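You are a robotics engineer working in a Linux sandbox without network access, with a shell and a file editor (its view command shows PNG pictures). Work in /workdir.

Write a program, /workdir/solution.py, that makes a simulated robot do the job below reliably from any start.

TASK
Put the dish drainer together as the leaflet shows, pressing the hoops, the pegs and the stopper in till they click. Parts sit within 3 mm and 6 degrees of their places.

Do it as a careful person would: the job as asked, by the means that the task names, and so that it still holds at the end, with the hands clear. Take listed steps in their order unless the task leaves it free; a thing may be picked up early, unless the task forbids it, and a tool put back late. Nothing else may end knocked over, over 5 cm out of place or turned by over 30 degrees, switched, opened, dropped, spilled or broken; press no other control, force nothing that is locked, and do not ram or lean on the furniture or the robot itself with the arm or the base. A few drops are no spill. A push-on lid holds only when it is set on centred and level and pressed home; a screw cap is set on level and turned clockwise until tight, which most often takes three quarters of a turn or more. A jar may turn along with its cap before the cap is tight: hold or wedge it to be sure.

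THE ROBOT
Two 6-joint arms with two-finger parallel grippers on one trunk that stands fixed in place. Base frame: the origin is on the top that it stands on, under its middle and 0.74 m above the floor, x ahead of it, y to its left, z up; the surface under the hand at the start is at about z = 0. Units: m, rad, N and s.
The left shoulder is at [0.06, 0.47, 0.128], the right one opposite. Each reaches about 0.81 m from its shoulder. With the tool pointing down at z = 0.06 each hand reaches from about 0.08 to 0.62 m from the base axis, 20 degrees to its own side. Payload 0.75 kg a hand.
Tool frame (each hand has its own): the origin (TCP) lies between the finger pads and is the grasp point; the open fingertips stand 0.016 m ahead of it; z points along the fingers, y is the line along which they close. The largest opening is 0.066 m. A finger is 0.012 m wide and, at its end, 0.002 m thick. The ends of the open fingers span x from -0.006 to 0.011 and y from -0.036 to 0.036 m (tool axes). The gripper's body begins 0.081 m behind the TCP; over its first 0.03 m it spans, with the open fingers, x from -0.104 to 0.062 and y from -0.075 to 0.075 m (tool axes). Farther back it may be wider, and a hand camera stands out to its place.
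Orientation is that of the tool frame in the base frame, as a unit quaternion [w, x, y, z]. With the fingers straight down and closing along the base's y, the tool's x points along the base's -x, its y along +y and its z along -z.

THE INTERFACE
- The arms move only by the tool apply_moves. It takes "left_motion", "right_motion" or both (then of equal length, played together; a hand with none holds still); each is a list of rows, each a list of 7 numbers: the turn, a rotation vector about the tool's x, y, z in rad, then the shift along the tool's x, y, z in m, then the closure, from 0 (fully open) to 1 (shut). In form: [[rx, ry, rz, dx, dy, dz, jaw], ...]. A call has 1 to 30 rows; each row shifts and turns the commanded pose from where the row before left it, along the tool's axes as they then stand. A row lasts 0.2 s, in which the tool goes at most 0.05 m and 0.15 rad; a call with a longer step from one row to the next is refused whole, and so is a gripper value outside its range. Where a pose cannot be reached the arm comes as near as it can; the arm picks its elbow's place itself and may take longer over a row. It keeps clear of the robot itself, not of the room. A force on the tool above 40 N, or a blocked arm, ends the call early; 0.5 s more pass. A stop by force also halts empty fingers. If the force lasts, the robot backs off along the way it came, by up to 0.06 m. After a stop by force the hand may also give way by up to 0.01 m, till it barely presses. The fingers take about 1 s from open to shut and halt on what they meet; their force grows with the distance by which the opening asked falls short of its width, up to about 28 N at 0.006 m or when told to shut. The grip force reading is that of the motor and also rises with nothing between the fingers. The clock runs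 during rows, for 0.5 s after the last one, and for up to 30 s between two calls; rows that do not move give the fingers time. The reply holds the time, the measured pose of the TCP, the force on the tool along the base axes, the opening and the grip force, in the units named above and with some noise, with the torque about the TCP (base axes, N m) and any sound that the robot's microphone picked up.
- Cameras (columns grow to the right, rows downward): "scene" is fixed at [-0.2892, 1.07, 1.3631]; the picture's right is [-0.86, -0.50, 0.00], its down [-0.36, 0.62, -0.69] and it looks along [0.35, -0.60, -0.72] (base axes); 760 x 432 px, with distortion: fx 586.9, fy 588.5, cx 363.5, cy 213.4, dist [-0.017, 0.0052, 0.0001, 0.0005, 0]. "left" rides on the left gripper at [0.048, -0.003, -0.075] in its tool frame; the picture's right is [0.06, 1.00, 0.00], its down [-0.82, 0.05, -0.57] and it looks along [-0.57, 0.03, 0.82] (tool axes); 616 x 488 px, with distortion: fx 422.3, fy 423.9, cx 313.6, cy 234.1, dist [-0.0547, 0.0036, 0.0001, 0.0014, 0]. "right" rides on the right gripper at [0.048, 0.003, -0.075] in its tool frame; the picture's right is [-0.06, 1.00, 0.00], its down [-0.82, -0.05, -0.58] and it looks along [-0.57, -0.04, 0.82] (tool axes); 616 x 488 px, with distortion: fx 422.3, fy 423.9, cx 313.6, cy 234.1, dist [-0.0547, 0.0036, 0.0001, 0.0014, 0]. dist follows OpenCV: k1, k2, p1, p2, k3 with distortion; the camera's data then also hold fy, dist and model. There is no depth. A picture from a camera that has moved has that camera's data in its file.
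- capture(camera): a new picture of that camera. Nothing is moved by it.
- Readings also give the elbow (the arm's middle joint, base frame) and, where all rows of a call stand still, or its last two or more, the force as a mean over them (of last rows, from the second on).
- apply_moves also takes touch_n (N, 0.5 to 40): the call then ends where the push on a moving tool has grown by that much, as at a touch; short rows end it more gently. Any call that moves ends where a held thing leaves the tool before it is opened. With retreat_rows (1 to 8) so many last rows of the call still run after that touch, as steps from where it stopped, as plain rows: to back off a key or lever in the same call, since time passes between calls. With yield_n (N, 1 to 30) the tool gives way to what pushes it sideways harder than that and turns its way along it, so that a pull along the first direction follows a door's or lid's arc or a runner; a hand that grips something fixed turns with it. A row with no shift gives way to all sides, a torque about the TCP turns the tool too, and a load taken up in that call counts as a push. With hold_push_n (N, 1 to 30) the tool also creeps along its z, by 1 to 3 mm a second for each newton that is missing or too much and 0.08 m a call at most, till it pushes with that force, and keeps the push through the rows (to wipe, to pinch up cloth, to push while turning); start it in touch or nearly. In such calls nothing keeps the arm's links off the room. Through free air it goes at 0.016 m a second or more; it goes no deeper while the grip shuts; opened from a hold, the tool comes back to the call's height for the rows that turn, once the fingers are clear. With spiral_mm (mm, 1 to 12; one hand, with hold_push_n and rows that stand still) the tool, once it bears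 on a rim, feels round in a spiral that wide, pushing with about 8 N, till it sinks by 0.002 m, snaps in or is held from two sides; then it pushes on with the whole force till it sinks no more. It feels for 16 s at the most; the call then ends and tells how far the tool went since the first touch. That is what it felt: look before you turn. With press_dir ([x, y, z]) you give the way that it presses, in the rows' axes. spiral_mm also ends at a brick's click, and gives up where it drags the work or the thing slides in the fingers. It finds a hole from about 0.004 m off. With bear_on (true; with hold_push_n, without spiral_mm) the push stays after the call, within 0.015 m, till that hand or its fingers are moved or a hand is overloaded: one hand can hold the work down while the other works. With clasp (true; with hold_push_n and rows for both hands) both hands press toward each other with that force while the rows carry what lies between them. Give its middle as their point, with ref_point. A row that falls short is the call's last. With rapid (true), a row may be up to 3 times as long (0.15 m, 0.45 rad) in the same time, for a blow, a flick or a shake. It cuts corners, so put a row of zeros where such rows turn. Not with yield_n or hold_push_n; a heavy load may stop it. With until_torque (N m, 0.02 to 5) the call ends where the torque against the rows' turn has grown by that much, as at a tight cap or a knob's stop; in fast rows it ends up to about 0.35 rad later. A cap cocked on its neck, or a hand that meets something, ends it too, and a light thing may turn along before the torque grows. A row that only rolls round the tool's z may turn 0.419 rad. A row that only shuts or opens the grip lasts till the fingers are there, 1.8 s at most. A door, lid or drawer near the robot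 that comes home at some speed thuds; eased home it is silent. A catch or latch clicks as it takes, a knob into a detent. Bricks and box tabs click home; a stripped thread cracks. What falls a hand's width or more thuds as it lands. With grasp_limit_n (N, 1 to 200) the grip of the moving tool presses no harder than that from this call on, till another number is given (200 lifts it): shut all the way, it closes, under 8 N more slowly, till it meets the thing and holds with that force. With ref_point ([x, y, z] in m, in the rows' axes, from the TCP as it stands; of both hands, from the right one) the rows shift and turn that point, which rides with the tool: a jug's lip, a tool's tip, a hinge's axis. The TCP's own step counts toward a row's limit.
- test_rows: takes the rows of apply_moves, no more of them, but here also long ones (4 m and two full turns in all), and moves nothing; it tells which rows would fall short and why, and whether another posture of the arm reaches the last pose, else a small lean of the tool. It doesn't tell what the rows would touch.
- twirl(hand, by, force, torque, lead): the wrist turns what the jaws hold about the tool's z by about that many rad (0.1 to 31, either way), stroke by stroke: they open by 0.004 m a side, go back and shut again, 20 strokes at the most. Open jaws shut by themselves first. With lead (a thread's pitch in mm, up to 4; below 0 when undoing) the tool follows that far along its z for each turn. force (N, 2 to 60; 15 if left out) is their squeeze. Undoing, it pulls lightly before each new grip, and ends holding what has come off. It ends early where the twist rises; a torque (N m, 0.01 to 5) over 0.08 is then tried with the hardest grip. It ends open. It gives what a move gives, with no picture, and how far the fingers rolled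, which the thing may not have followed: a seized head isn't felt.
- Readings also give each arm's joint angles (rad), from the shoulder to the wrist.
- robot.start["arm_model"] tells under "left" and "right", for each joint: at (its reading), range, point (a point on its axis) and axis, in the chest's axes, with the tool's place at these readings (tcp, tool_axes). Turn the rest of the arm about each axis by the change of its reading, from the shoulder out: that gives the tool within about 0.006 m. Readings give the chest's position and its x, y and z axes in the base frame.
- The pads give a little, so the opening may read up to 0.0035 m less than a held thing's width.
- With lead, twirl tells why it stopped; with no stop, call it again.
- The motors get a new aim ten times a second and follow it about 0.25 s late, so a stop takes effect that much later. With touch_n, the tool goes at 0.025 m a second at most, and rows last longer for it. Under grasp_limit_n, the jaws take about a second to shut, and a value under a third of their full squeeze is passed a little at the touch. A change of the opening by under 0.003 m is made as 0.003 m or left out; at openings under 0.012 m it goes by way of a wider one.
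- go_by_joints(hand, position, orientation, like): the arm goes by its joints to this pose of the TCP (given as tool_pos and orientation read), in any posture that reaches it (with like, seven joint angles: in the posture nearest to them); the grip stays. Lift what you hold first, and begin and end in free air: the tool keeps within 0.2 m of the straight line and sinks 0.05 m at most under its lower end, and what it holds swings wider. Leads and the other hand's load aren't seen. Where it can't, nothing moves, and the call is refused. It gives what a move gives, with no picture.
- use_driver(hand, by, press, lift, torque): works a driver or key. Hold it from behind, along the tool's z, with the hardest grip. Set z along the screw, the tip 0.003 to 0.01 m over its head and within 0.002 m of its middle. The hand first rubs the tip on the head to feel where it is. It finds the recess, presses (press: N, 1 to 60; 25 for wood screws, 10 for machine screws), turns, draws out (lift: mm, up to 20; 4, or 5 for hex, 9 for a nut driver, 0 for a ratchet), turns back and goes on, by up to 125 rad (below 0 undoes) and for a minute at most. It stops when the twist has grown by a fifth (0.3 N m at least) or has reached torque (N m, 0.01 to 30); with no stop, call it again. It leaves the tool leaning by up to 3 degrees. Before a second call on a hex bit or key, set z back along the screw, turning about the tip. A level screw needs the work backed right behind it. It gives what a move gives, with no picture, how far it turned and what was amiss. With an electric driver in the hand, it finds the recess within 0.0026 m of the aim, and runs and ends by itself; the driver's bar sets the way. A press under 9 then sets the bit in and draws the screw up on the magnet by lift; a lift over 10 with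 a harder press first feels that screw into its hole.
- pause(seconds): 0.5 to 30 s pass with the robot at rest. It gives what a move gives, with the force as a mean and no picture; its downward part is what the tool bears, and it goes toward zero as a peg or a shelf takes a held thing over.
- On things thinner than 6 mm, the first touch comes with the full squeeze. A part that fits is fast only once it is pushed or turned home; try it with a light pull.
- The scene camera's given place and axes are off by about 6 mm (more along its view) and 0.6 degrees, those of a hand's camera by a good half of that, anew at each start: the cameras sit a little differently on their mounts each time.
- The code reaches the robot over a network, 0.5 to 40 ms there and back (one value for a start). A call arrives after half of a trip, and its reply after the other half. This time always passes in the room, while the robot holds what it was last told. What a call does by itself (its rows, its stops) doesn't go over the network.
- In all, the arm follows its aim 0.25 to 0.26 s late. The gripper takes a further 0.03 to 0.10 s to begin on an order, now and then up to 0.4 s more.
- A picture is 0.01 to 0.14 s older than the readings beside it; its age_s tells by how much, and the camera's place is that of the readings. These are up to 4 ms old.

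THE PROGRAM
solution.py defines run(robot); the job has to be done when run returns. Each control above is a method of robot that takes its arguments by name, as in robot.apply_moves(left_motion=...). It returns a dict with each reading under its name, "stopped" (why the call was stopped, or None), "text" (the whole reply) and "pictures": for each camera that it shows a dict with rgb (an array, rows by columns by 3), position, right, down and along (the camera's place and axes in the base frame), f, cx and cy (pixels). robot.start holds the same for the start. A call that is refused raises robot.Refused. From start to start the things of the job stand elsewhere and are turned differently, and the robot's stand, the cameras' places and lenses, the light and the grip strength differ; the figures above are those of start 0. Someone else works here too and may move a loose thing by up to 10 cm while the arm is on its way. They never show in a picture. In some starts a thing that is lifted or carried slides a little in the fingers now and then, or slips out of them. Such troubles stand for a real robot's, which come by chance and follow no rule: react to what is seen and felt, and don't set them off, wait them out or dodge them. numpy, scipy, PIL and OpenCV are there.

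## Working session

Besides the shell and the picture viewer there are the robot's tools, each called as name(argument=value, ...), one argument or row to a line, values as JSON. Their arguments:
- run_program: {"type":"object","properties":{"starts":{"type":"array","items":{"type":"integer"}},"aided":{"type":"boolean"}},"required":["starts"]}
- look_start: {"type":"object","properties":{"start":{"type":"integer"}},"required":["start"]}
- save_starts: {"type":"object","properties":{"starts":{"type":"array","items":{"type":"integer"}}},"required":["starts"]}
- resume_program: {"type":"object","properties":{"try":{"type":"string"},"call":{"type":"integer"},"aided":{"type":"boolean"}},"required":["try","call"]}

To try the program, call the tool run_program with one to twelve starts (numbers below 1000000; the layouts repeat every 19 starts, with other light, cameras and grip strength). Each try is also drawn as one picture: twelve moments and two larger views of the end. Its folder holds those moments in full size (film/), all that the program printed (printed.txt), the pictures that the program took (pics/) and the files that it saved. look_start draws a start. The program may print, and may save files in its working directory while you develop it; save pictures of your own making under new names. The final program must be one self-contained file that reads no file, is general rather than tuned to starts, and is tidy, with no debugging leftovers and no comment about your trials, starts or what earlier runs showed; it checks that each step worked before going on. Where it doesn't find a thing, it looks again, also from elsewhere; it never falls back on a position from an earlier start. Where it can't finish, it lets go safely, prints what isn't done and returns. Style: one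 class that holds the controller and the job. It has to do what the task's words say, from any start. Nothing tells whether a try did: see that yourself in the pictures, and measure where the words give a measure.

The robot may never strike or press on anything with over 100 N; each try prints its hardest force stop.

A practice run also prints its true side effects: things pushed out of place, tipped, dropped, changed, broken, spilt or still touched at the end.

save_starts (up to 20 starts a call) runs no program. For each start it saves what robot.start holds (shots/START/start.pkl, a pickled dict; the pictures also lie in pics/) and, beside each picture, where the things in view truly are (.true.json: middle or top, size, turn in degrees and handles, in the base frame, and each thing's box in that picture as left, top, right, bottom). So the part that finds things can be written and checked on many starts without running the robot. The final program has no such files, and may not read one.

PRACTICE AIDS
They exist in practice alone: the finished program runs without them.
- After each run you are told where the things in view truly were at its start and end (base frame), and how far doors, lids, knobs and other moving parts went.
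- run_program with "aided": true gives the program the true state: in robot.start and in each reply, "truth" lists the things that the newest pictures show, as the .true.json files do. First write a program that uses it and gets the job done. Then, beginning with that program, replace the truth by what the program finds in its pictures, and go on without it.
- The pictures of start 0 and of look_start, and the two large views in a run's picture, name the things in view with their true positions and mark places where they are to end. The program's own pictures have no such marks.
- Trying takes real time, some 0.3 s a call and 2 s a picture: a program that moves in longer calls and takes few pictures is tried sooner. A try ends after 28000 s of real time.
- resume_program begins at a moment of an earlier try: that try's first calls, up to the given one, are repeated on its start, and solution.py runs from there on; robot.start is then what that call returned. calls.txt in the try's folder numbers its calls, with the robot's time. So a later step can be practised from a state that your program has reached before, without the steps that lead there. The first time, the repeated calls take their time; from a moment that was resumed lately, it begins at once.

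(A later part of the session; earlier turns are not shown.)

```bash
cd /workdir && sed -n 1,420p final_build.py
```

```text
"""Puts the dish drainer together with two arms and their hand cameras.

Shapes of the kit are fitted to the edges in the pictures. Many sights of the drainer's base
first tell where it stands and how far off the joints and cameras are. Then, in the leaflet's
order, one hand takes up a part, passing it to the other if it needs a better grip, and holds it
over its seat, where the free hand's camera measures it. The part is let down by feel, pressed
till it clicks and checked by eye. After a setback the table is looked over and the step redone.
"""

import itertools
import re

import cv2
import numpy as np
from scipy.ndimage import minimum_filter1d
from scipy.optimize import approx_fprime, least_squares
from scipy.sparse.csgraph import dijkstra
from scipy.spatial.distance import cdist
from scipy.spatial.transform import Rotation

MM = 1e-3
DEG = np.pi / 180
EX, EY, EZ = np.eye(3)
DOWN = np.diag([-1.0, 1.0, -1.0])
HANDS = ("left", "right")


class Record:
    """A bundle of named values."""

    def __init__(self, **values):
        vars(self).update(values)


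# ------------------------------------------------------------------ geometry
# Poses are 4 x 4 matrices. Most helpers also take stacks of them.

def mm(*values):
    return np.array(values, float) * MM


def length(v):
    return np.linalg.norm(v, axis=-1)


def unit(v):
    return v / np.maximum(length(v), 1e-12)[..., None]


def rot(v):
    """Rotation matrix of a rotation vector."""
    return Rotation.from_rotvec(v).as_matrix()


def rotvec(R):
    return Rotation.from_matrix(R).as_rotvec()


def about(axis, angle):
    """Rotation matrix of a turn about axis 0, 1 or 2."""
    i, j = (axis + 1) % 3, (axis + 2) % 3
    R = np.zeros(np.shape(angle) + (3, 3))
    R[..., axis, axis] = 1
    R[..., i, i] = R[..., j, j] = np.cos(angle)
    R[..., j, i] = np.sin(angle)
    R[..., i, j] = -R[..., j, i]
    return R


def pose(R=np.eye(3), p=(0, 0, 0)):
    M = np.zeros(np.broadcast_shapes(np.shape(R)[:-2], np.shape(p)[:-1]) + (4, 4))
    M[..., :3, :3], M[..., :3, 3], M[..., 3, 3] = R, p, 1
    return M


def shift(p):
    return pose(p=p)


def upright(x, y, z, yaw):
    return pose(about(2, yaw), (x, y, z))


def inv(M):
    R = M[..., :3, :3].swapaxes(-1, -2)
    return pose(R, -(R @ M[..., :3, 3:])[..., 0])


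def at(M, P):
    """Where a point, or a list of points, given in the frame M lies."""
    if np.ndim(P) == 1:
        return M[..., :3, :3] @ P + M[..., :3, 3]
    return P @ M[..., :3, :3].swapaxes(-1, -2) + M[..., None, :3, 3]


def yaw_of(M):
    return np.arctan2(M[1, 0] - M[0, 1], M[0, 0] + M[1, 1])


def nudge(M, d):
    """M moved by d[:3] and turned about its own origin by d[3:], both in the outer axes."""
    return pose(rot(d[..., 3:]) @ M[..., :3, :3], M[..., :3, 3] + d[..., :3])


def gap(A, B):
    """The nudge that takes B to A."""
    turn = rotvec(A[..., :3, :3] @ B[..., :3, :3].swapaxes(-1, -2))
    return np.concatenate([A[..., :3, 3] - B[..., :3, 3], turn], -1)


def differ(A, B, distance, angle):
    d = gap(A, B)
    return length(d[:3]) > distance or length(d[3:]) > angle


def turn_onto(a, b):
    """The smallest rotation that takes direction a to direction b."""
    c = np.cross(a, b)
    axis = unit(c) if length(c) > 1e-9 else unit(np.cross(a, (0.6, 0.64, 0.48)))
    return rot(axis * np.arctan2(length(c), np.dot(a, b)))


def stiffness(position, angle):
    """Information matrix of a pose with these spreads (m and rad; one value or three)."""
    return np.diag(np.r_[np.ones(3) * position, np.ones(3) * angle] ** -2.0)


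def evenly(total, most):
    """At most so many numbers, spread evenly over range(total)."""
    return np.unique(np.linspace(0, total - 1, most).astype(int))


def grid(centre, reach, step):
    """Points round `centre`, out to `reach` (one value for x and y, or three)."""
    reach = np.r_[reach, reach, 0] if np.isscalar(reach) else reach
    axes = [c + np.arange(-(r // step), r // step + 0.5) * step for c, r in zip(centre, reach)]
    return np.stack(np.meshgrid(*axes), -1).reshape(-1, 3)


# ------------------------------------------------------------------ the arms

SHOULDER = {"left": shift((0.06, 0.47, 0.128)), "right": shift((0.06, -0.47, 0.128))}
UPPER_ARM, FOREARM, WRIST = np.array([0.06, 0.0, 0.3]), 0.3, 0.1997
JOINT_LOW = np.array([-2.3, -1.3, 0.42, -2.3, 0.3, -2.86])
JOINT_HIGH = np.array([2.3, 1.12, 2.7, 2.3, 2.08, 2.86])
JOINT_SWEEP = np.array([0.45, 0.45, 0.35, 0.2, 0.22, 0.1])
OPEN = 0.066
SHOULDER_LIFT = np.eye(6)[1]

# Where a joint comes to rest, from its command, after its angle rose and after it fell; how
# that grows with the lever of the arm's weight; how much it varies; how it yields to a torque.
LAG = np.array([[-2.5, -7.8, -2.5, -1.6, -2.8, -4.4], [2, 10, 14, 2.5, 4.3, 3]]) * 1e-3
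LAG_BY_LEVER = np.array([[0, 33, 0, 38, 30, 0], [0, 85, 0, 38, 30, 0]]) * 1e-3
SCATTER = np.array([0.6, 3, 2, 2.5, 2.5, 2.5]) * 1e-3
COMPLIANCE = np.array([4, 6, 3.5, 8, 6, 8]) * 1e-3

# Balls (x, y, z, radius) in the tool's frame that fill a finger of the shut hand, and its body.
FINGER_BALLS = np.array([mm(x, y, z, r) for xs, y, z, r in (
    ((-2, 2.5, 7), 1.5, 14.8, 1.8), ((-3.5, 2.5, 8), 3.4, 9, 2.7), ((-5, 2.3, 9), 5.2, 2, 3.7),
    ((-7, 1.5, 10), 7.4, -6, 5), ((-9, 1, 11), 10, -16, 6.6), ((-11, 0, 12), 13.2, -28, 8.6),
    ((-14, 0, 15), 17, -42, 11.2), ((-9, 11), 18, -59, 13)) for x in xs])
BODY_BALLS = np.vstack(
    [mm(x, y, -88, 14) for x in (-8, 8) for y in range(-63, 64, 18)]
    + [mm(x, y, z, 14) for x, z in ((-35, -96), (-53, -98), (-71, -101)) for y in (-7, 7)]
    + [mm(x, y, z, 16) for x, z in ((-91, -108), (-71, -121)) for y in (-10, 10)]
    + [mm(x, side * y, -104, 14) for x, y in ((-28, 22), (24, 14)) for side in (-1, 1)]
    + [mm(52, 0, -82, 12), mm(32, 0, -88, 10), mm(-43, 0, -121, 17),
       mm(-2, 0, -117, 29), mm(0, 0, -162, 42)])


def read_tool(reply, hand):
    quaternion = np.roll(reply[hand + "_orientation"], -1)
    return pose(Rotation.from_quat(quaternion).as_matrix(), reply[hand + "_tool_pos"])


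def chain(root, q):
    """The tool's pose, the six joint axes and a point on each; `root` is the shoulder's pose."""
    waist = root[:3, :3] @ about(2, q[..., 0])
    elbow = root[:3, 3] + waist @ about(1, q[..., 1]) @ UPPER_ARM
    fore = waist @ about(1, q[..., 1] + q[..., 2])
    wrist = elbow + FOREARM * fore[..., 2]
    bent = fore @ about(2, q[..., 3]) @ about(1, q[..., 4])
    axes = [waist[..., 2], waist[..., 1], waist[..., 1], fore[..., 2], bent[..., 1], bent[..., 2]]
    spots = [root[:3, 3] + 0 * elbow] * 2 + [elbow] + [wrist] * 3
    tool = pose(bent @ about(2, q[..., 5]), wrist + WRIST * bent[..., 2])
    return tool, np.stack(axes, -2), np.stack(spots, -2)


def tool_at(root, q):
    return chain(root, q)[0]


def jacobian(root, q, point):
    """Nudge of a frame at `point` that rides on the tool, for each joint's turn."""
    _, axes, spots = chain(root, q)
    return np.c_[np.cross(axes, point - spots), axes].T


def rest_lags(root, q):
    """Where the joints come to rest, from their commands, after rising and after falling."""
    tool, axes, spots = chain(root, q)
    levers = tool[..., None, :3, 3] - spots
    levers[..., 1, :] -= (levers[..., 2, :] + levers[..., 3, :]) / 3
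    return LAG + LAG_BY_LEVER * np.sum(np.cross(levers, -EZ) * axes, -1)[..., None, :]


def surest_step(J, error, way):
    """The turns, of any few joints, that are likeliest to leave an error of less than one.
    A joint lands less surely when it turns against the way it last went."""
    subsets = np.array(list(itertools.product((0, 1), repeat=6))[1:])
    A = J * subsets[:, None]
    steps = np.linalg.solve(A.swapaxes(1, 2) @ A + 1e3 * np.eye(6), (error @ A)[..., None])[..., 0]
    scatter = SCATTER ** 2 * np.where(steps * way < 0, 2.5, 1) + (0.15 * steps) ** 2
    spread = np.eye(len(J)) / 3 + (A * scatter[:, None]) @ J.T
    left = error - steps @ J.T
    misfit = np.einsum("ni,nij,nj->n", left, np.linalg.inv(spread), left)
    return steps[np.argmin(np.linalg.slogdet(spread)[1] + misfit)]


def solve_joints(root, M):
    """Joint angles for a tool pose; the arm is stretched toward a pose beyond its reach."""
    M = inv(root) @ M
    w = M[..., :3, 3] - WRIST * M[..., :3, 2]
    upper, crank = length(UPPER_ARM), np.arctan2(UPPER_ARM[0], UPPER_ARM[2])
    cosine = (length(w) ** 2 - upper ** 2 - FOREARM ** 2) / (2 * upper * FOREARM)
    bend = np.arccos(np.clip(cosine, -1, 1))
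    waist = np.arctan2(w[..., 1], w[..., 0])
    lean = (np.arctan2(length(w[..., :2]), w[..., 2]) - crank
            - np.arctan2(FOREARM * np.sin(bend), upper + FOREARM * np.cos(bend)))
    W = about(1, -lean - bend - crank) @ about(2, -waist) @ M[..., :3, :3]
    return np.stack([waist, lean, bend + crank, np.arctan2(W[..., 1, 2], W[..., 0, 2]),
                     np.arccos(np.clip(W[..., 2, 2], -1, 1)),
                     np.arctan2(W[..., 2, 1], -W[..., 2, 0])], -1)


def joint_room(q):
    """How far the joints are from their limits; below zero they are beyond."""
    return np.minimum(q - JOINT_LOW, JOINT_HIGH - q).min(-1)


def joint_distance(a, b):
    """Roughly how far the hand travels between two postures."""
    return length((a - b) * JOINT_SWEEP)


def placed(M, balls):
    """Balls given in the frame M."""
    P = at(M, balls[..., :3])
    return np.concatenate([P, np.broadcast_to(balls[..., 3:], P.shape[:-1] + (1,))], -1)


def hand_balls(opening):
    sides = np.repeat((0.5, -0.5, 0), (len(FINGER_BALLS), len(FINGER_BALLS), len(BODY_BALLS)))
    return (np.vstack([FINGER_BALLS, FINGER_BALLS * (1, -1, 1, 1), BODY_BALLS])
            + np.multiply.outer(opening, np.outer(sides, (0, 1, 0, 0))))


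def link_balls(root, q):
    """Balls that fill the forearm, from the wrist back, and the upper arm."""
    spots = chain(root, q)[2]
    shoulder, elbow, wrist = (spots[..., k:k + 1, :] for k in (1, 2, 3))
    t = np.linspace(0, 1, 8)[:, None]
    P = np.concatenate([wrist + t * (elbow - wrist), elbow + t[1:5] * (shoulder - elbow)], -2)
    radius = mm(42, 36, 34, 34, 36, 36, 38, 48, 45, 42, 42, 42)[:, None]
    return np.concatenate([P, np.broadcast_to(radius, P.shape[:-1] + (1,))], -1)


def ball_gaps(A, B):
    """For each ball of A, the gap to the nearest ball of B."""
    gaps = [(cdist(block[:, :3], B[:, :3]) - B[:, 3]).min(1) - block[:, 3]
            for block in np.array_split(A.reshape(-1, 4), A.size // 12000 + 1)]
    return np.concatenate(gaps).reshape(A.shape[:-1])


def cheapest_way(cost):
    """The nodes on the cheapest way from node 0 to node 1."""
    before, way = dijkstra(cost, indices=1, return_predecessors=True)[1], [0]
    while way[-1] != 1:
        way.append(int(before[way[-1]]))
    return way


# ------------------------------------------------------------------ shapes
# A shape is a set of edge points, which the cameras look for, and of solids (boxes and
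# cylinders), which hide edges and which the hands keep clear of.

# The mixes of red, green and blue in which things stand out. White things may be lighter or
# darker than what lies behind them, so their edges count in either sense and in two mixes.
WHITE, GREY, WOOD, RED, TEAL, ORANGE = range(6)
TINTS = np.array([[-0.6, -0.25, 0.85], [0.3, 0.45, 0.25], [0.3, -0.2, -1.1], [1.0, -1.0, 0.0],
                  [-1.3, 0.6, 0.7], [1.1, -0.7, -0.4]], np.float32)


def points(P, tangent, face, other_face, inside, tint, radius=0.0):
    """Edge points between two faces; `inside` is 1 where the thing is brighter in the tint
    than what lies around it and -1 where it is darker. With a second face the edge counts
    only as an outline; with a radius the points lie on the axis of a round bar."""
    rows = np.zeros((len(P), 15))
    rows[:, :3], rows[:, 3:6], rows[:, 6:9], rows[:, 9:12] = P, tangent, face, other_face
    rows[:, 12:] = inside, tint, radius
    return [("edge", rows)]


def between(a, b, n):
    return a + np.outer((np.arange(n) + 0.5) / max(n, 1), b - a)


def box(lo, hi):
    return [("solid", (shift((lo + hi) / 2), np.abs(hi - lo) / 2, False))]


def tube(a, b, radius):
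    half = np.array([radius, radius, length(b - a) / 2])
    return [("solid", (pose(turn_onto(EZ, unit(b - a)), (a + b) / 2), half, True))]


def ring(centre, radius, n, inside, tint, face=0 * EZ):
    a = (np.arange(n) + 0.5) * 2 * np.pi / n
    out = np.c_[np.cos(a), np.sin(a), 0 * a]
    return points(centre + radius * out, np.cross(EZ, out), out, face, inside, tint)


def bar(a, b, radius, n, inside, tint):
    """A round bar with its two outlines."""
    P, along = between(a, b, n), unit(b - a)
    return (points(P, along, 0, 0, inside, tint, radius)
            + points(P, -along, 0, 0, inside, tint, radius) + tube(a, b, radius))


def frame(centre, half, n, inside, tint, face=0 * EZ, cut=1 * MM):
    """A level rectangle, less `cut` at the corners; n points along x and along y."""
    items = []
    for k, side in itertools.product((0, 1), (1, -1)):
        out, along = side * np.eye(3)[k], np.eye(3)[1 - k]
        middle, reach = centre + out * half[k], along * (half[1 - k] - cut)
        items += points(between(middle - reach, middle + reach, n[1 - k]), along, out, face,
                        inside, tint)
    return items


def outline(lo, hi, n, inside, tint, bevel=0.0):
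    """The twelve edges of a box; n points along x, y and z."""
    items, centre, half, E = [], (lo + hi) / 2, (hi - lo) / 2, np.eye(3)
    for k, s, t in itertools.product(range(3), (1, -1), (1, -1)):
        i, j = (k + 1) % 3, (k + 2) % 3
        middle = centre + s * E[i] * (half[i] - bevel) + t * E[j] * (half[j] - bevel)
        reach = E[k] * (half[k] - 2 * bevel)
        items += points(between(middle - reach, middle + reach, n[k]), E[k], s * E[i], t * E[j],
                        inside, tint)
    return items


def walls(centre, half, height, thick, cut=0.0):
    """The four walls of an open box that stands on `centre`, less `cut` at the corners."""
    items = []
    for k, side in itertools.product((0, 1), (1, -1)):
        lo, hi = np.r_[cut - half, 0.0], np.r_[half - cut, height]
        lo[k], hi[k] = side * half[k], side * (half[k] - thick)
        items += box(centre + lo, centre + hi)
    return items


def shape(items, plain=False):
    """A plain shape is of one colour, so that its edges do not show against itself."""
    solids = [item for kind, item in items if kind == "solid"]
    edges = [item for kind, item in items if kind == "edge"]
    return Record(edges=np.vstack([np.zeros((0, 15))] + edges), plain=plain,
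                  poses=np.array([s[0] for s in solids]).reshape(-1, 4, 4),
                  half=np.array([s[1] for s in solids]).reshape(-1, 3),
                  round=np.array([s[2] for s in solids], bool))


def gather(things, balls=np.zeros((0, 4))):
    """The solids of (shape, pose) pairs, and some balls, as one obstacle."""
    things = list(things) + [(shape([]), np.eye(4))]
    return Record(poses=np.concatenate([M @ s.poses for s, M in things]),
                  half=np.concatenate([s.half for s, _ in things]),
                  round=np.concatenate([s.round for s, _ in things]), balls=balls)


def in_solids(solids, P):
    """The points in each solid's own frame: solids by points by 3."""
    return (P[None] - solids.poses[:, None, :3, 3]) @ solids.poses[:, :3, :3]


def solid_gaps(solids, balls, most=0.05):
    """For each ball, the gap to the nearest solid, or `most` if it is wider."""
    flat = balls.reshape(-1, 4)
    if len(flat) > 6000:
        halves = [solid_gaps(solids, half, most) for half in np.array_split(flat, 2)]
        return np.concatenate(halves).reshape(balls.shape[:-1])
    gaps = np.full(len(flat), most)
    near = cdist(solids.poses[:, :3, 3], flat[:, :3]) - flat[:, 3]
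    s, b = np.nonzero(near < length(solids.half)[:, None] + most)
    L = np.abs(np.einsum("ni,nij->nj", flat[b, :3] - solids.poses[s, :3, 3],
                         solids.poses[s, :3, :3]))
    k = solids.round[s]
    L[k, 0] = np.hypot(L[k, 0], L[k, 1])
    L -= solids.half[s]
    L[k, 1] = -1
    np.minimum.at(gaps, b, length(np.maximum(L, 0)) + np.minimum(L.max(1), 0) - flat[b, 3])
    return gaps.reshape(balls.shape[:-1])


def hidden(solids, eye, P, grow):
    """Which of the points the solids, grown by `grow`, hide from the eye."""
    if not len(solids.half) or not len(P):
        return np.zeros(len(P), bool)
    o = in_solids(solids, eye[None])
    d = (P - eye)[None] @ solids.poses[:, :3, :3]
    d[np.abs(d) < 1e-9] = 1e-9
    half = np.maximum(solids.half + grow, 1e-5)[:, None]
    t0, t1 = (-half - o) / d, (half - o) / d
    near, far = np.minimum(t0, t1).max(2), np.maximum(t0, t1).min(2)
    k = solids.round
    a, b = np.sum(d[k, :, :2] ** 2, 2), np.sum(d[k, :, :2] * o[k, :, :2], 2)
    root = np.sqrt(np.maximum(b * b - a * (np.sum(o[k, :, :2] ** 2, 2) - half[k, :, 0] ** 2), 0))
    near[k], far[k] = np.maximum(near[k], (-b - root) / a), np.minimum(far[k], (-b + root) / a)
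    return ((near < far) & (near < 1) & (far > 0)).any(0)
```

```bash
cd /workdir && diff old/c10b/g_find.py src/g_find.py | head -120; python3 -m pyflakes solution.py 2>&1 | head
```

```text
48c48,49
<                 if length(seated - at(part.pose, body)).max(1).min() < (6 if seat.clicks else 3) * MM:
---
>                 off = length(seated - at(part.pose, body)).max(1).min()
>                 if off < (6 if seat.clicks else 3) * MM:
54c55,56
<         return [seat.kind for seat in self.seats].count(kind) - [part.kind for part in self.parts].count(kind)
---
>         return (sum(seat.kind is kind for seat in self.seats)
>                 - sum(part.kind is kind for part in self.parts))
66c68,69
<             self.fixtures[name] = FORMS[name], max(ways, key=lambda M: len(self.standing(views, name, M)))
---
>             best = max(ways, key=lambda M: len(self.standing(views, name, M)))
>             self.fixtures[name] = FORMS[name], best
88,89c91,93
<         fits = [(kind, fit(views, kind.form, M @ stand, stiffness(2 * MM, 2 * DEG),
<                            gather([(FORMS[name], M)]), (4, 3, 2, 2))) for kind, stand in STANDS[name]]
---
>         prior, board = stiffness(2 * MM, 2 * DEG), gather([(FORMS[name], M)])
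>         fits = [(kind, fit(views, kind.form, M @ stand, prior, board, (4, 3, 2, 2)))
>                 for kind, stand in STANDS[name]]
114,115c118,119
<         around = self.surroundings(without=self.doubts)
<         poses = rough_poses(views, kind, middle, reach, around, self.random, int(2e4 + 3e6 * reach ** 2))
---
>         around, n = self.surroundings(without=self.doubts), int(2e4 + 3e6 * reach ** 2)
>         poses = rough_poses(views, kind, middle, reach, around, self.random, n)
271,272c275,276
<         around = self.surroundings(arm, [part])
<         found = fit(views, part.kind.form, part.pose, stiffness(*spread), around, (10, 7, 5, 3, 2, 2))
---
>         around, prior = self.surroundings(arm, [part]), stiffness(*spread)
>         found = fit(views, part.kind.form, part.pose, prior, around, (10, 7, 5, 3, 2, 2))
python3.13: No module named pyflakes
```

```bash
cd /workdir && for f in a_geo b_shape c_parts c_plus d_vision f_job h_hands i_seat; do diff old/c10b/$f.py src/$f.py; done | head -400
```

```text
1c1,8
< """Assembles the dish drainer with two arms and their hand cameras."""
---
> """Puts the dish drainer together with two arms and their hand cameras.
> 
> Shapes of the kit are fitted to the edges in the pictures. Many sights of the drainer's base
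> first tell where it stands and how far off the joints and cameras are. Then, in the leaflet's
> order, one hand takes up a part, passing it to the other if it needs a better grip, and holds it
> over its seat, where the free hand's camera measures it. The part is let down by feel, pressed
> till it clicks and checked by eye. After a setback the table is looked over and the step redone.
> """
120a128,132
> def evenly(total, most):
>     """At most so many numbers, spread evenly over range(total)."""
>     return np.unique(np.linspace(0, total - 1, most).astype(int))
> 
> 
204,205c216,217
<     doubt = np.linalg.slogdet(spread)[1] + np.einsum("ni,nij,nj->n", left, np.linalg.inv(spread), left)
<     return steps[doubt.argmin()]
---
>     misfit = np.einsum("ni,nij,nj->n", left, np.linalg.inv(spread), left)
>     return steps[np.argmin(np.linalg.slogdet(spread)[1] + misfit)]
81c81,82
<             items += points(between(axis - rim, axis + rim, 12), way, x * EX, y * EY, 1, WHITE, corner)
---
>             items += points(between(axis - rim, axis + rim, 12), way, x * EX, y * EY, 1, WHITE,
>                             corner)
111c112,113
<         items += points(between(a, b, 30), unit(b - a), np.cross(unit(b - a), lean[:3, 0]), 0, 1, WHITE)
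---
>         along = unit(b - a)
>         items += points(between(a, b, 30), along, np.cross(along, lean[:3, 0]), 0, 1, WHITE)
89c89
<     skin = np.union1d(np.argmax(outward @ balls[:, :3].T, 1), np.linspace(0, len(balls) - 1, 12).astype(int))
---
>     skin = np.union1d(np.argmax(outward @ balls[:, :3].T, 1), evenly(len(balls), 12))
131,132c131,132
<     form = divider_shape()
<     return part_kind("divider", form, fill(form, 5 * MM), 2, (23.3, 0, -57, -23.3, 0, -57), (0, 0, 57),
---
>     form, feet = divider_shape(), (23.3, 0, -57, -23.3, 0, -57)
>     return part_kind("divider", form, fill(form, 5 * MM), 2, feet, (0, 0, 57),
54,55c54,55
<     u, v = uv[..., 0], uv[..., 1]
<     inside = (np.minimum(u, v) > margin) & (u < view.size[0] - 1 - margin) & (v < view.size[1] - 1 - margin)
---
>     u, v, (width, height) = uv[..., 0], uv[..., 1], view.size
>     inside = (np.minimum(u, v) > margin) & (u < width - 1 - margin) & (v < height - 1 - margin)
114,116c114,116
<     grid = (uv[:, None, None] + s[:, None] * normal[:, None, None]
<             + np.array([-1, 0, 1])[:, None, None] * (normal[:, ::-1] * (1, -1))[:, None, None])
<     colours = cv2.remap(view.smooth, grid.reshape(-1, len(s), 2).astype(np.float32), None,
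---
>     lines = (uv[:, None, None] + s[:, None] * normal[:, None, None]
>              + np.array([-1, 0, 1])[:, None, None] * (normal[:, ::-1] * (1, -1))[:, None, None])
>     colours = cv2.remap(view.smooth, lines.reshape(-1, len(s), 2).astype(np.float32), None,
176c176
<     E = form.edges[np.unique(np.linspace(0, len(form.edges) - 1, most).astype(int))].astype(np.float32)
---
>     E = form.edges[evenly(len(form.edges), most)].astype(np.float32)
197a198
>         blocks = np.array_split(poses, len(poses) * most // 40000 + 1)
199c200
<                                   for block in np.array_split(poses, len(poses) * most // 40000 + 1)])
---
>                                   for block in blocks])
243c244,245
<             poses = moved.reshape(16, -1, 4, 4)[score(moved).reshape(16, -1).argmax(0), range(len(poses))]
---
>             best = score(moved).reshape(16, -1).argmax(0)
>             poses = moved.reshape(16, -1, 4, 4)[best, range(len(poses))]
251c253,254
<     return sum(np.sum((measure(view, HOLDER.form, k, M, 2)[1] > 8) - 0.3) for view, k in seen if len(k))
---
>     return sum(np.sum((measure(view, HOLDER.form, k, M, 2)[1] > 8) - 0.3)
>                for view, k in seen if len(k))
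259,261c262,265
<     turned = mouth_evidence(views, other.pose, around) > mouth_evidence(views, found.pose, around) + 5
<     marks = {key: max(vars(found)[key], vars(other)[key]) for key in ("shown", "hits", "share", "merit")}
<     return Record(pose=other.pose if turned else found.pose, **marks)
---
>     kept, turned = (mouth_evidence(views, each.pose, around) for each in (found, other))
>     marks = {key: max(getattr(found, key), getattr(other, key))
>              for key in ("shown", "hits", "share", "merit")}
>     return Record(pose=other.pose if turned > kept + 5 else found.pose, **marks)
271c275,276
<         (r, g, b), shade = colours.T, colours - np.log(np.percentile(view.rgb[::8, ::8], 85, (0, 1)) + 8)
---
>         shade = colours - np.log(np.percentile(view.rgb[::8, ::8], 85, (0, 1)) + 8)
>         r, g, b = colours.T
283c288,289
<         shows = (np.sum(unit(view.cam[:3, 3] - P) * out, -1) > 0.2) & in_picture(view, project(view, P))
---
>         facing = np.sum(unit(view.cam[:3, 3] - P) * out, -1) > 0.2
>         shows = facing & in_picture(view, project(view, P))
294c300,301
<     heights = np.zeros((np.ptp(spots[:, :2], axis=0) // cell + 0.21 // cell).astype(int), np.float32)
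---
>     size = np.ptp(spots[:, :2], axis=0) // cell + 0.21 // cell
>     heights = np.zeros(size.astype(int), np.float32)
334c341,342
<     return poses[(poses[:, 2] @ np.c_[kind.skin[:, :3], np.ones(len(kind.skin))].T).min(1) > -8 * MM]
---
>     lowest = poses[:, 2, 3] + np.min(poses[:, 2, :3] @ kind.skin[:, :3].T, 1)
>     return poses[lowest > -8 * MM]
11a12
> TRIM_ANGLE = 1.1 * DEG
88,92c89,93
<             hands = np.vstack([self.balls_of(arm) for arm in self.arms]
<                               + [placed(arm.tool, self.load_of(arm)) for arm in self.arms if arm.held])
<             home = [seat for seat in self.seats if seat.clicks and seat.home and seat.part]
<             home.sort(key=lambda seat: ball_gaps(placed(seat.part.pose, seat.kind.balls), hands).min())
<             for seat in home[:3]:
---
>             loads = [placed(arm.tool, self.load_of(arm)) for arm in self.arms if arm.held]
>             hands = np.vstack([self.balls_of(arm) for arm in self.arms] + loads)
>             gaps = {seat: ball_gaps(placed(seat.part.pose, seat.kind.balls), hands).min()
>                     for seat in self.seats if seat.clicks and seat.home and seat.part}
>             for seat in sorted(gaps, key=gaps.get)[:3]:
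126c127,128
<                 raise Setback(f"the {arm.hand} arm was stopped: {self.reply['stopped']}", arm.tool[:3, 3])
---
>                 raise Setback(f"the {arm.hand} arm was stopped: {self.reply['stopped']}",
>                               arm.tool[:3, 3])
134c136,137
<             lag = np.select([way > 0, way < 0], [risen, fallen], lag.clip(risen - 0.006, fallen + 0.006))
---
>             lag = np.select([way > 0, way < 0], [risen, fallen],
>                             lag.clip(risen - 0.006, fallen + 0.006))
162c165
<             errors, turn = (at(M, points) - spots) @ weights.T, gap(M, arm.tool)[3:] / (1.1 * DEG)
---
>             errors, turn = (at(M, points) - spots) @ weights.T, gap(M, arm.tool)[3:] / TRIM_ANGLE
168,169c171,172
<                 step = surest_step(np.vstack([share * weights @ each[:3] for each in J] + [J[0][3:] / (1.1 * DEG)]),
<                                    np.r_[share * errors.ravel(), turn], arm.way)
---
>                 rows = [share * weights @ each[:3] for each in J] + [J[0][3:] / TRIM_ANGLE]
>                 step = surest_step(np.vstack(rows), np.r_[share * errors.ravel(), turn], arm.way)
278c281
<         ticks = np.r_[ticks[:-1], ticks[-1] - 0.35 * ticks[0], ticks[-1] - 0.1 * ticks[0], ticks[-1]]
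---
>         ticks = np.r_[ticks[:-1], ticks[-1] - ticks[0] * np.array([0.35, 0.1, 0])]
288c291
<         arm.view = view = covered(make_view(picture, tool @ arm.mount), finger_hulls(tool, arm.opening), 5)
---
>         view = covered(make_view(picture, tool @ arm.mount), finger_hulls(tool, arm.opening), 5)
289a293
>         arm.view = view
299c303,304
<         R = back @ DOWN @ about(2, draw(-np.pi, np.pi, n)) @ about(0, -(12 if arm.opening > 0.04 else 19) * DEG)
---
>         past_fingers = about(0, -(12 if arm.opening > 0.04 else 19) * DEG)
>         R = back @ DOWN @ about(2, draw(-np.pi, np.pi, n)) @ past_fingers
361a367,384
>     def learn_from(self, sights, x):
>         """Refines x, the base's place and the arms' errors, with the newest of the sights, puts
>         it to use and gives it."""
>         arm = sights[-1].arm
>         mounts = np.array([sight.mount for sight in sights if sight.arm is arm])
>         arm.given_mount = nudge(mounts[0], gap(mounts, mounts[0]).mean(0))
>         for loss in ("soft_l1", "cauchy"):
>             x = least_squares(self.calibration_misfit, x, args=(sights,), x_scale=0.01,
>                               loss=loss, f_scale=3).x
>         for each, errors in zip(self.arms, x[3:].reshape(2, 18)):
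>             each.offsets, each.mount = errors[:6], nudge(each.given_mount, errors[6:12])
>             each.root = nudge(each.given_root, errors[12:])
>         self.fixtures["base"] = BASE, upright(x[0], x[1], BASE_LEVEL, x[2])
>         self.fixtures["unseen"] = unseen_beside(self.base), np.eye(4)
>         self.take_readings(self.reply)
>         self.note("calibrate", arm.hand, len(mounts), x, self.calibration_misfit(x, sights))
>         return x
> 
363c386,387
<         """Finds the base, and from many sights of it the errors of the joints and cameras."""
---
>         """Finds the base, and from many sights of it the errors of the joints and cameras.
>         Gives some of the views."""
367c391
<             lost = True
---
>             lost, count = True, 0
383,395c407,408
<                 own = np.array([s.mount for s in sights if s.arm is arm])
<                 arm.given_mount = nudge(own[0], gap(own, own[0]).mean(0))
<                 for loss in ("soft_l1", "cauchy"):
<                     x = least_squares(self.calibration_misfit, x, args=(sights,), x_scale=0.01,
<                                       loss=loss, f_scale=3).x
<                 for each, errors in zip(self.arms, x[3:].reshape(2, 18)):
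<                     each.offsets, each.mount = errors[:6], nudge(each.given_mount, errors[6:12])
<                     each.root = nudge(each.given_root, errors[12:])
<                 self.fixtures["base"] = BASE, upright(x[0], x[1], BASE_LEVEL, x[2])
<                 self.fixtures["unseen"] = unseen_beside(self.base), np.eye(4)
<                 self.take_readings(self.reply)
<                 self.note("calibrate", arm.hand, len(own), x, self.calibration_misfit(x, sights))
<                 if len(own) >= 9:
---
>                 x, count = self.learn_from(sights, x), count + 1
>                 if count == 9:
397c410
<             if sum(sight.arm is arm for sight in sights) < 5:
---
>             if count < 5:
399c412,413
<         return [moved_view(sight.view, self.base @ inv(sight.base)) for sight in sights if sight.view]
---
>         return [moved_view(sight.view, self.base @ inv(sight.base))
>                 for sight in sights if sight.view]
8,9c8,9
<         Q = solve_joints(arm.root, np.array([held, held @ shift(-0.02 * EZ), shift(rise * EZ) @ held,
<                                              held @ shift(-STAND_OFF * EZ)]))
---
>         near, far = held @ shift(-0.02 * EZ), held @ shift(-STAND_OFF * EZ)
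>         Q = solve_joints(arm.root, np.array([held, near, shift(rise * EZ) @ held, far]))
37c37,38
<         passing = np.array([passing_costs(kind, *grip).min(0) for grip in zip(own.tools, own.widths)])
---
>         passing = np.array([passing_costs(kind, tool, width).min(0)
>                             for tool, width in zip(own.tools, own.widths)])
39,40c40,41
<             costs = {arm.hand: np.minimum(direct[arm.hand], (passing + costs[arm.other.hand]).min(1))
<                      for arm in self.arms}
---
>             costs = {hand: np.minimum(direct[hand], (passing + costs[other]).min(1))
>                      for hand, other in (HANDS, HANDS[::-1])}
77c78,79
<         give, take = solve_joints(giver.root, M @ own @ back), solve_joints(taker.root, M @ tool @ back)
---
>         give = solve_joints(giver.root, M @ own @ back)
>         take = solve_joints(taker.root, M @ tool @ back)
83,84c85,87
<             links = [ball_gaps(link_balls(a.root, A[0, i]), self.balls_of(b, B[0, i], opening)).min()
<                      for a, A, b, B in ((giver, give, taker, take), (taker, take, giver, give))]
---
>             q = {giver: give[0, i], taker: take[0, i]}
>             links = [ball_gaps(link_balls(arm.root, q[arm]),
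>                                self.balls_of(arm.other, q[arm.other], opening)).min() for arm in q]
102c105,106
<         gaps = np.array([self.clearance(arm, Q, self.surroundings(arm), each).min() for each in openings])
---
>         around = self.surroundings(arm)
>         gaps = np.array([self.clearance(arm, Q, around, opening).min() for opening in openings])
216,217c220,221
<         """Measures in the other hand's views how the part sits in the fingers, and tells whether
<         it sits about as was thought."""
---
>         """Measures in the other hand's views how the part sits in the fingers, where it may have
>         slid or swung, and tells whether it sits about as was thought."""
229c233,234
<             swung = hunt(views, part.kind, nudge(arm.tool, swings) @ part.in_hand, around, self.random)
---
>             poses = nudge(arm.tool, swings) @ part.in_hand
>             swung = hunt(views, part.kind, poses, around, self.random)
246c251,252
<                 self.travel(arm, solve_joints(arm.root, self.tool_over(arm, seat, seat.depth + HOVER)))
---
>                 hover = self.tool_over(arm, seat, seat.depth + HOVER)
>                 self.travel(arm, solve_joints(arm.root, hover))
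8c8,9
<         return at(inv(self.seat_pose(seat)) @ part.pose, part.kind.feet.mean(0))[2] - part.kind.feet[0, 2]
---
>         foot = part.kind.feet.mean(0)
>         return at(inv(self.seat_pose(seat)) @ part.pose, foot)[2] - foot[2]
99,100c100,102
<                 part.pose = self.seat_pose(seat) @ shift(np.clip(self.height_over(seat, part), 0, 1) * EZ)
<                 return self.draw_back(arm, part.width + JAW_ROOM)
---
>                 part.pose = self.seat_pose(seat) @ shift(max(self.height_over(seat, part), 0) * EZ)
>                 self.draw_back(arm, part.width + JAW_ROOM)
>                 return
135c137,138
<             self.accept(seat.host.part, self.locate(seat.host.part, views, arm, (1 * MM, 0.5 * DEG)))
---
>             host = seat.host.part
>             self.accept(host, self.locate(host, views, arm, (1 * MM, 0.5 * DEG)))
149a153
>         seated = self.seat_pose(seat)
151c155
<             part.pose = self.seat_pose(seat)
---
>             part.pose = seated
153c157
<             near = verdict is not None and not differ(part.pose, self.seat_pose(seat), 8 * MM, 6 * DEG)
---
>             near = verdict is not None and not differ(part.pose, seated, 8 * MM, 6 * DEG)
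172,174c176,178
<         place = self.seat_pose(seat)[:3, 3]
<         nearest = min(free, key=lambda part: length(part.pose[:3, 3] - place))
<         way_in = placed(self.seat_pose(seat) @ shift(np.outer((0, HOVER + seat.depth), EZ)), seat.kind.balls)
---
>         seated = self.seat_pose(seat)
>         nearest = min(free, key=lambda part: length(part.pose[:3, 3] - seated[:3, 3]))
>         way_in = placed(seated @ shift(np.outer((0, HOVER + seat.depth), EZ)), seat.kind.balls)
221c225,226
<         """Does a piece of work, again after a setback, and tells whether it got done."""
---
>         """Does a piece of work, again after a setback or a search that came up empty, and tells
>         whether it got done."""
227c232
<             except Setback as setback:
---
>             except (Setback, ValueError) as setback:
231c236,237
<                 self.unsure = self.unsure if setback.place is None else setback.place
---
>                 if getattr(setback, "place", None) is not None:
>                     self.unsure = setback.place
275a282
>         """Lays down what is still held and takes the hands clear."""
282a290
>         """Does the job, looks the drainer over, mends what is amiss and reports."""
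```

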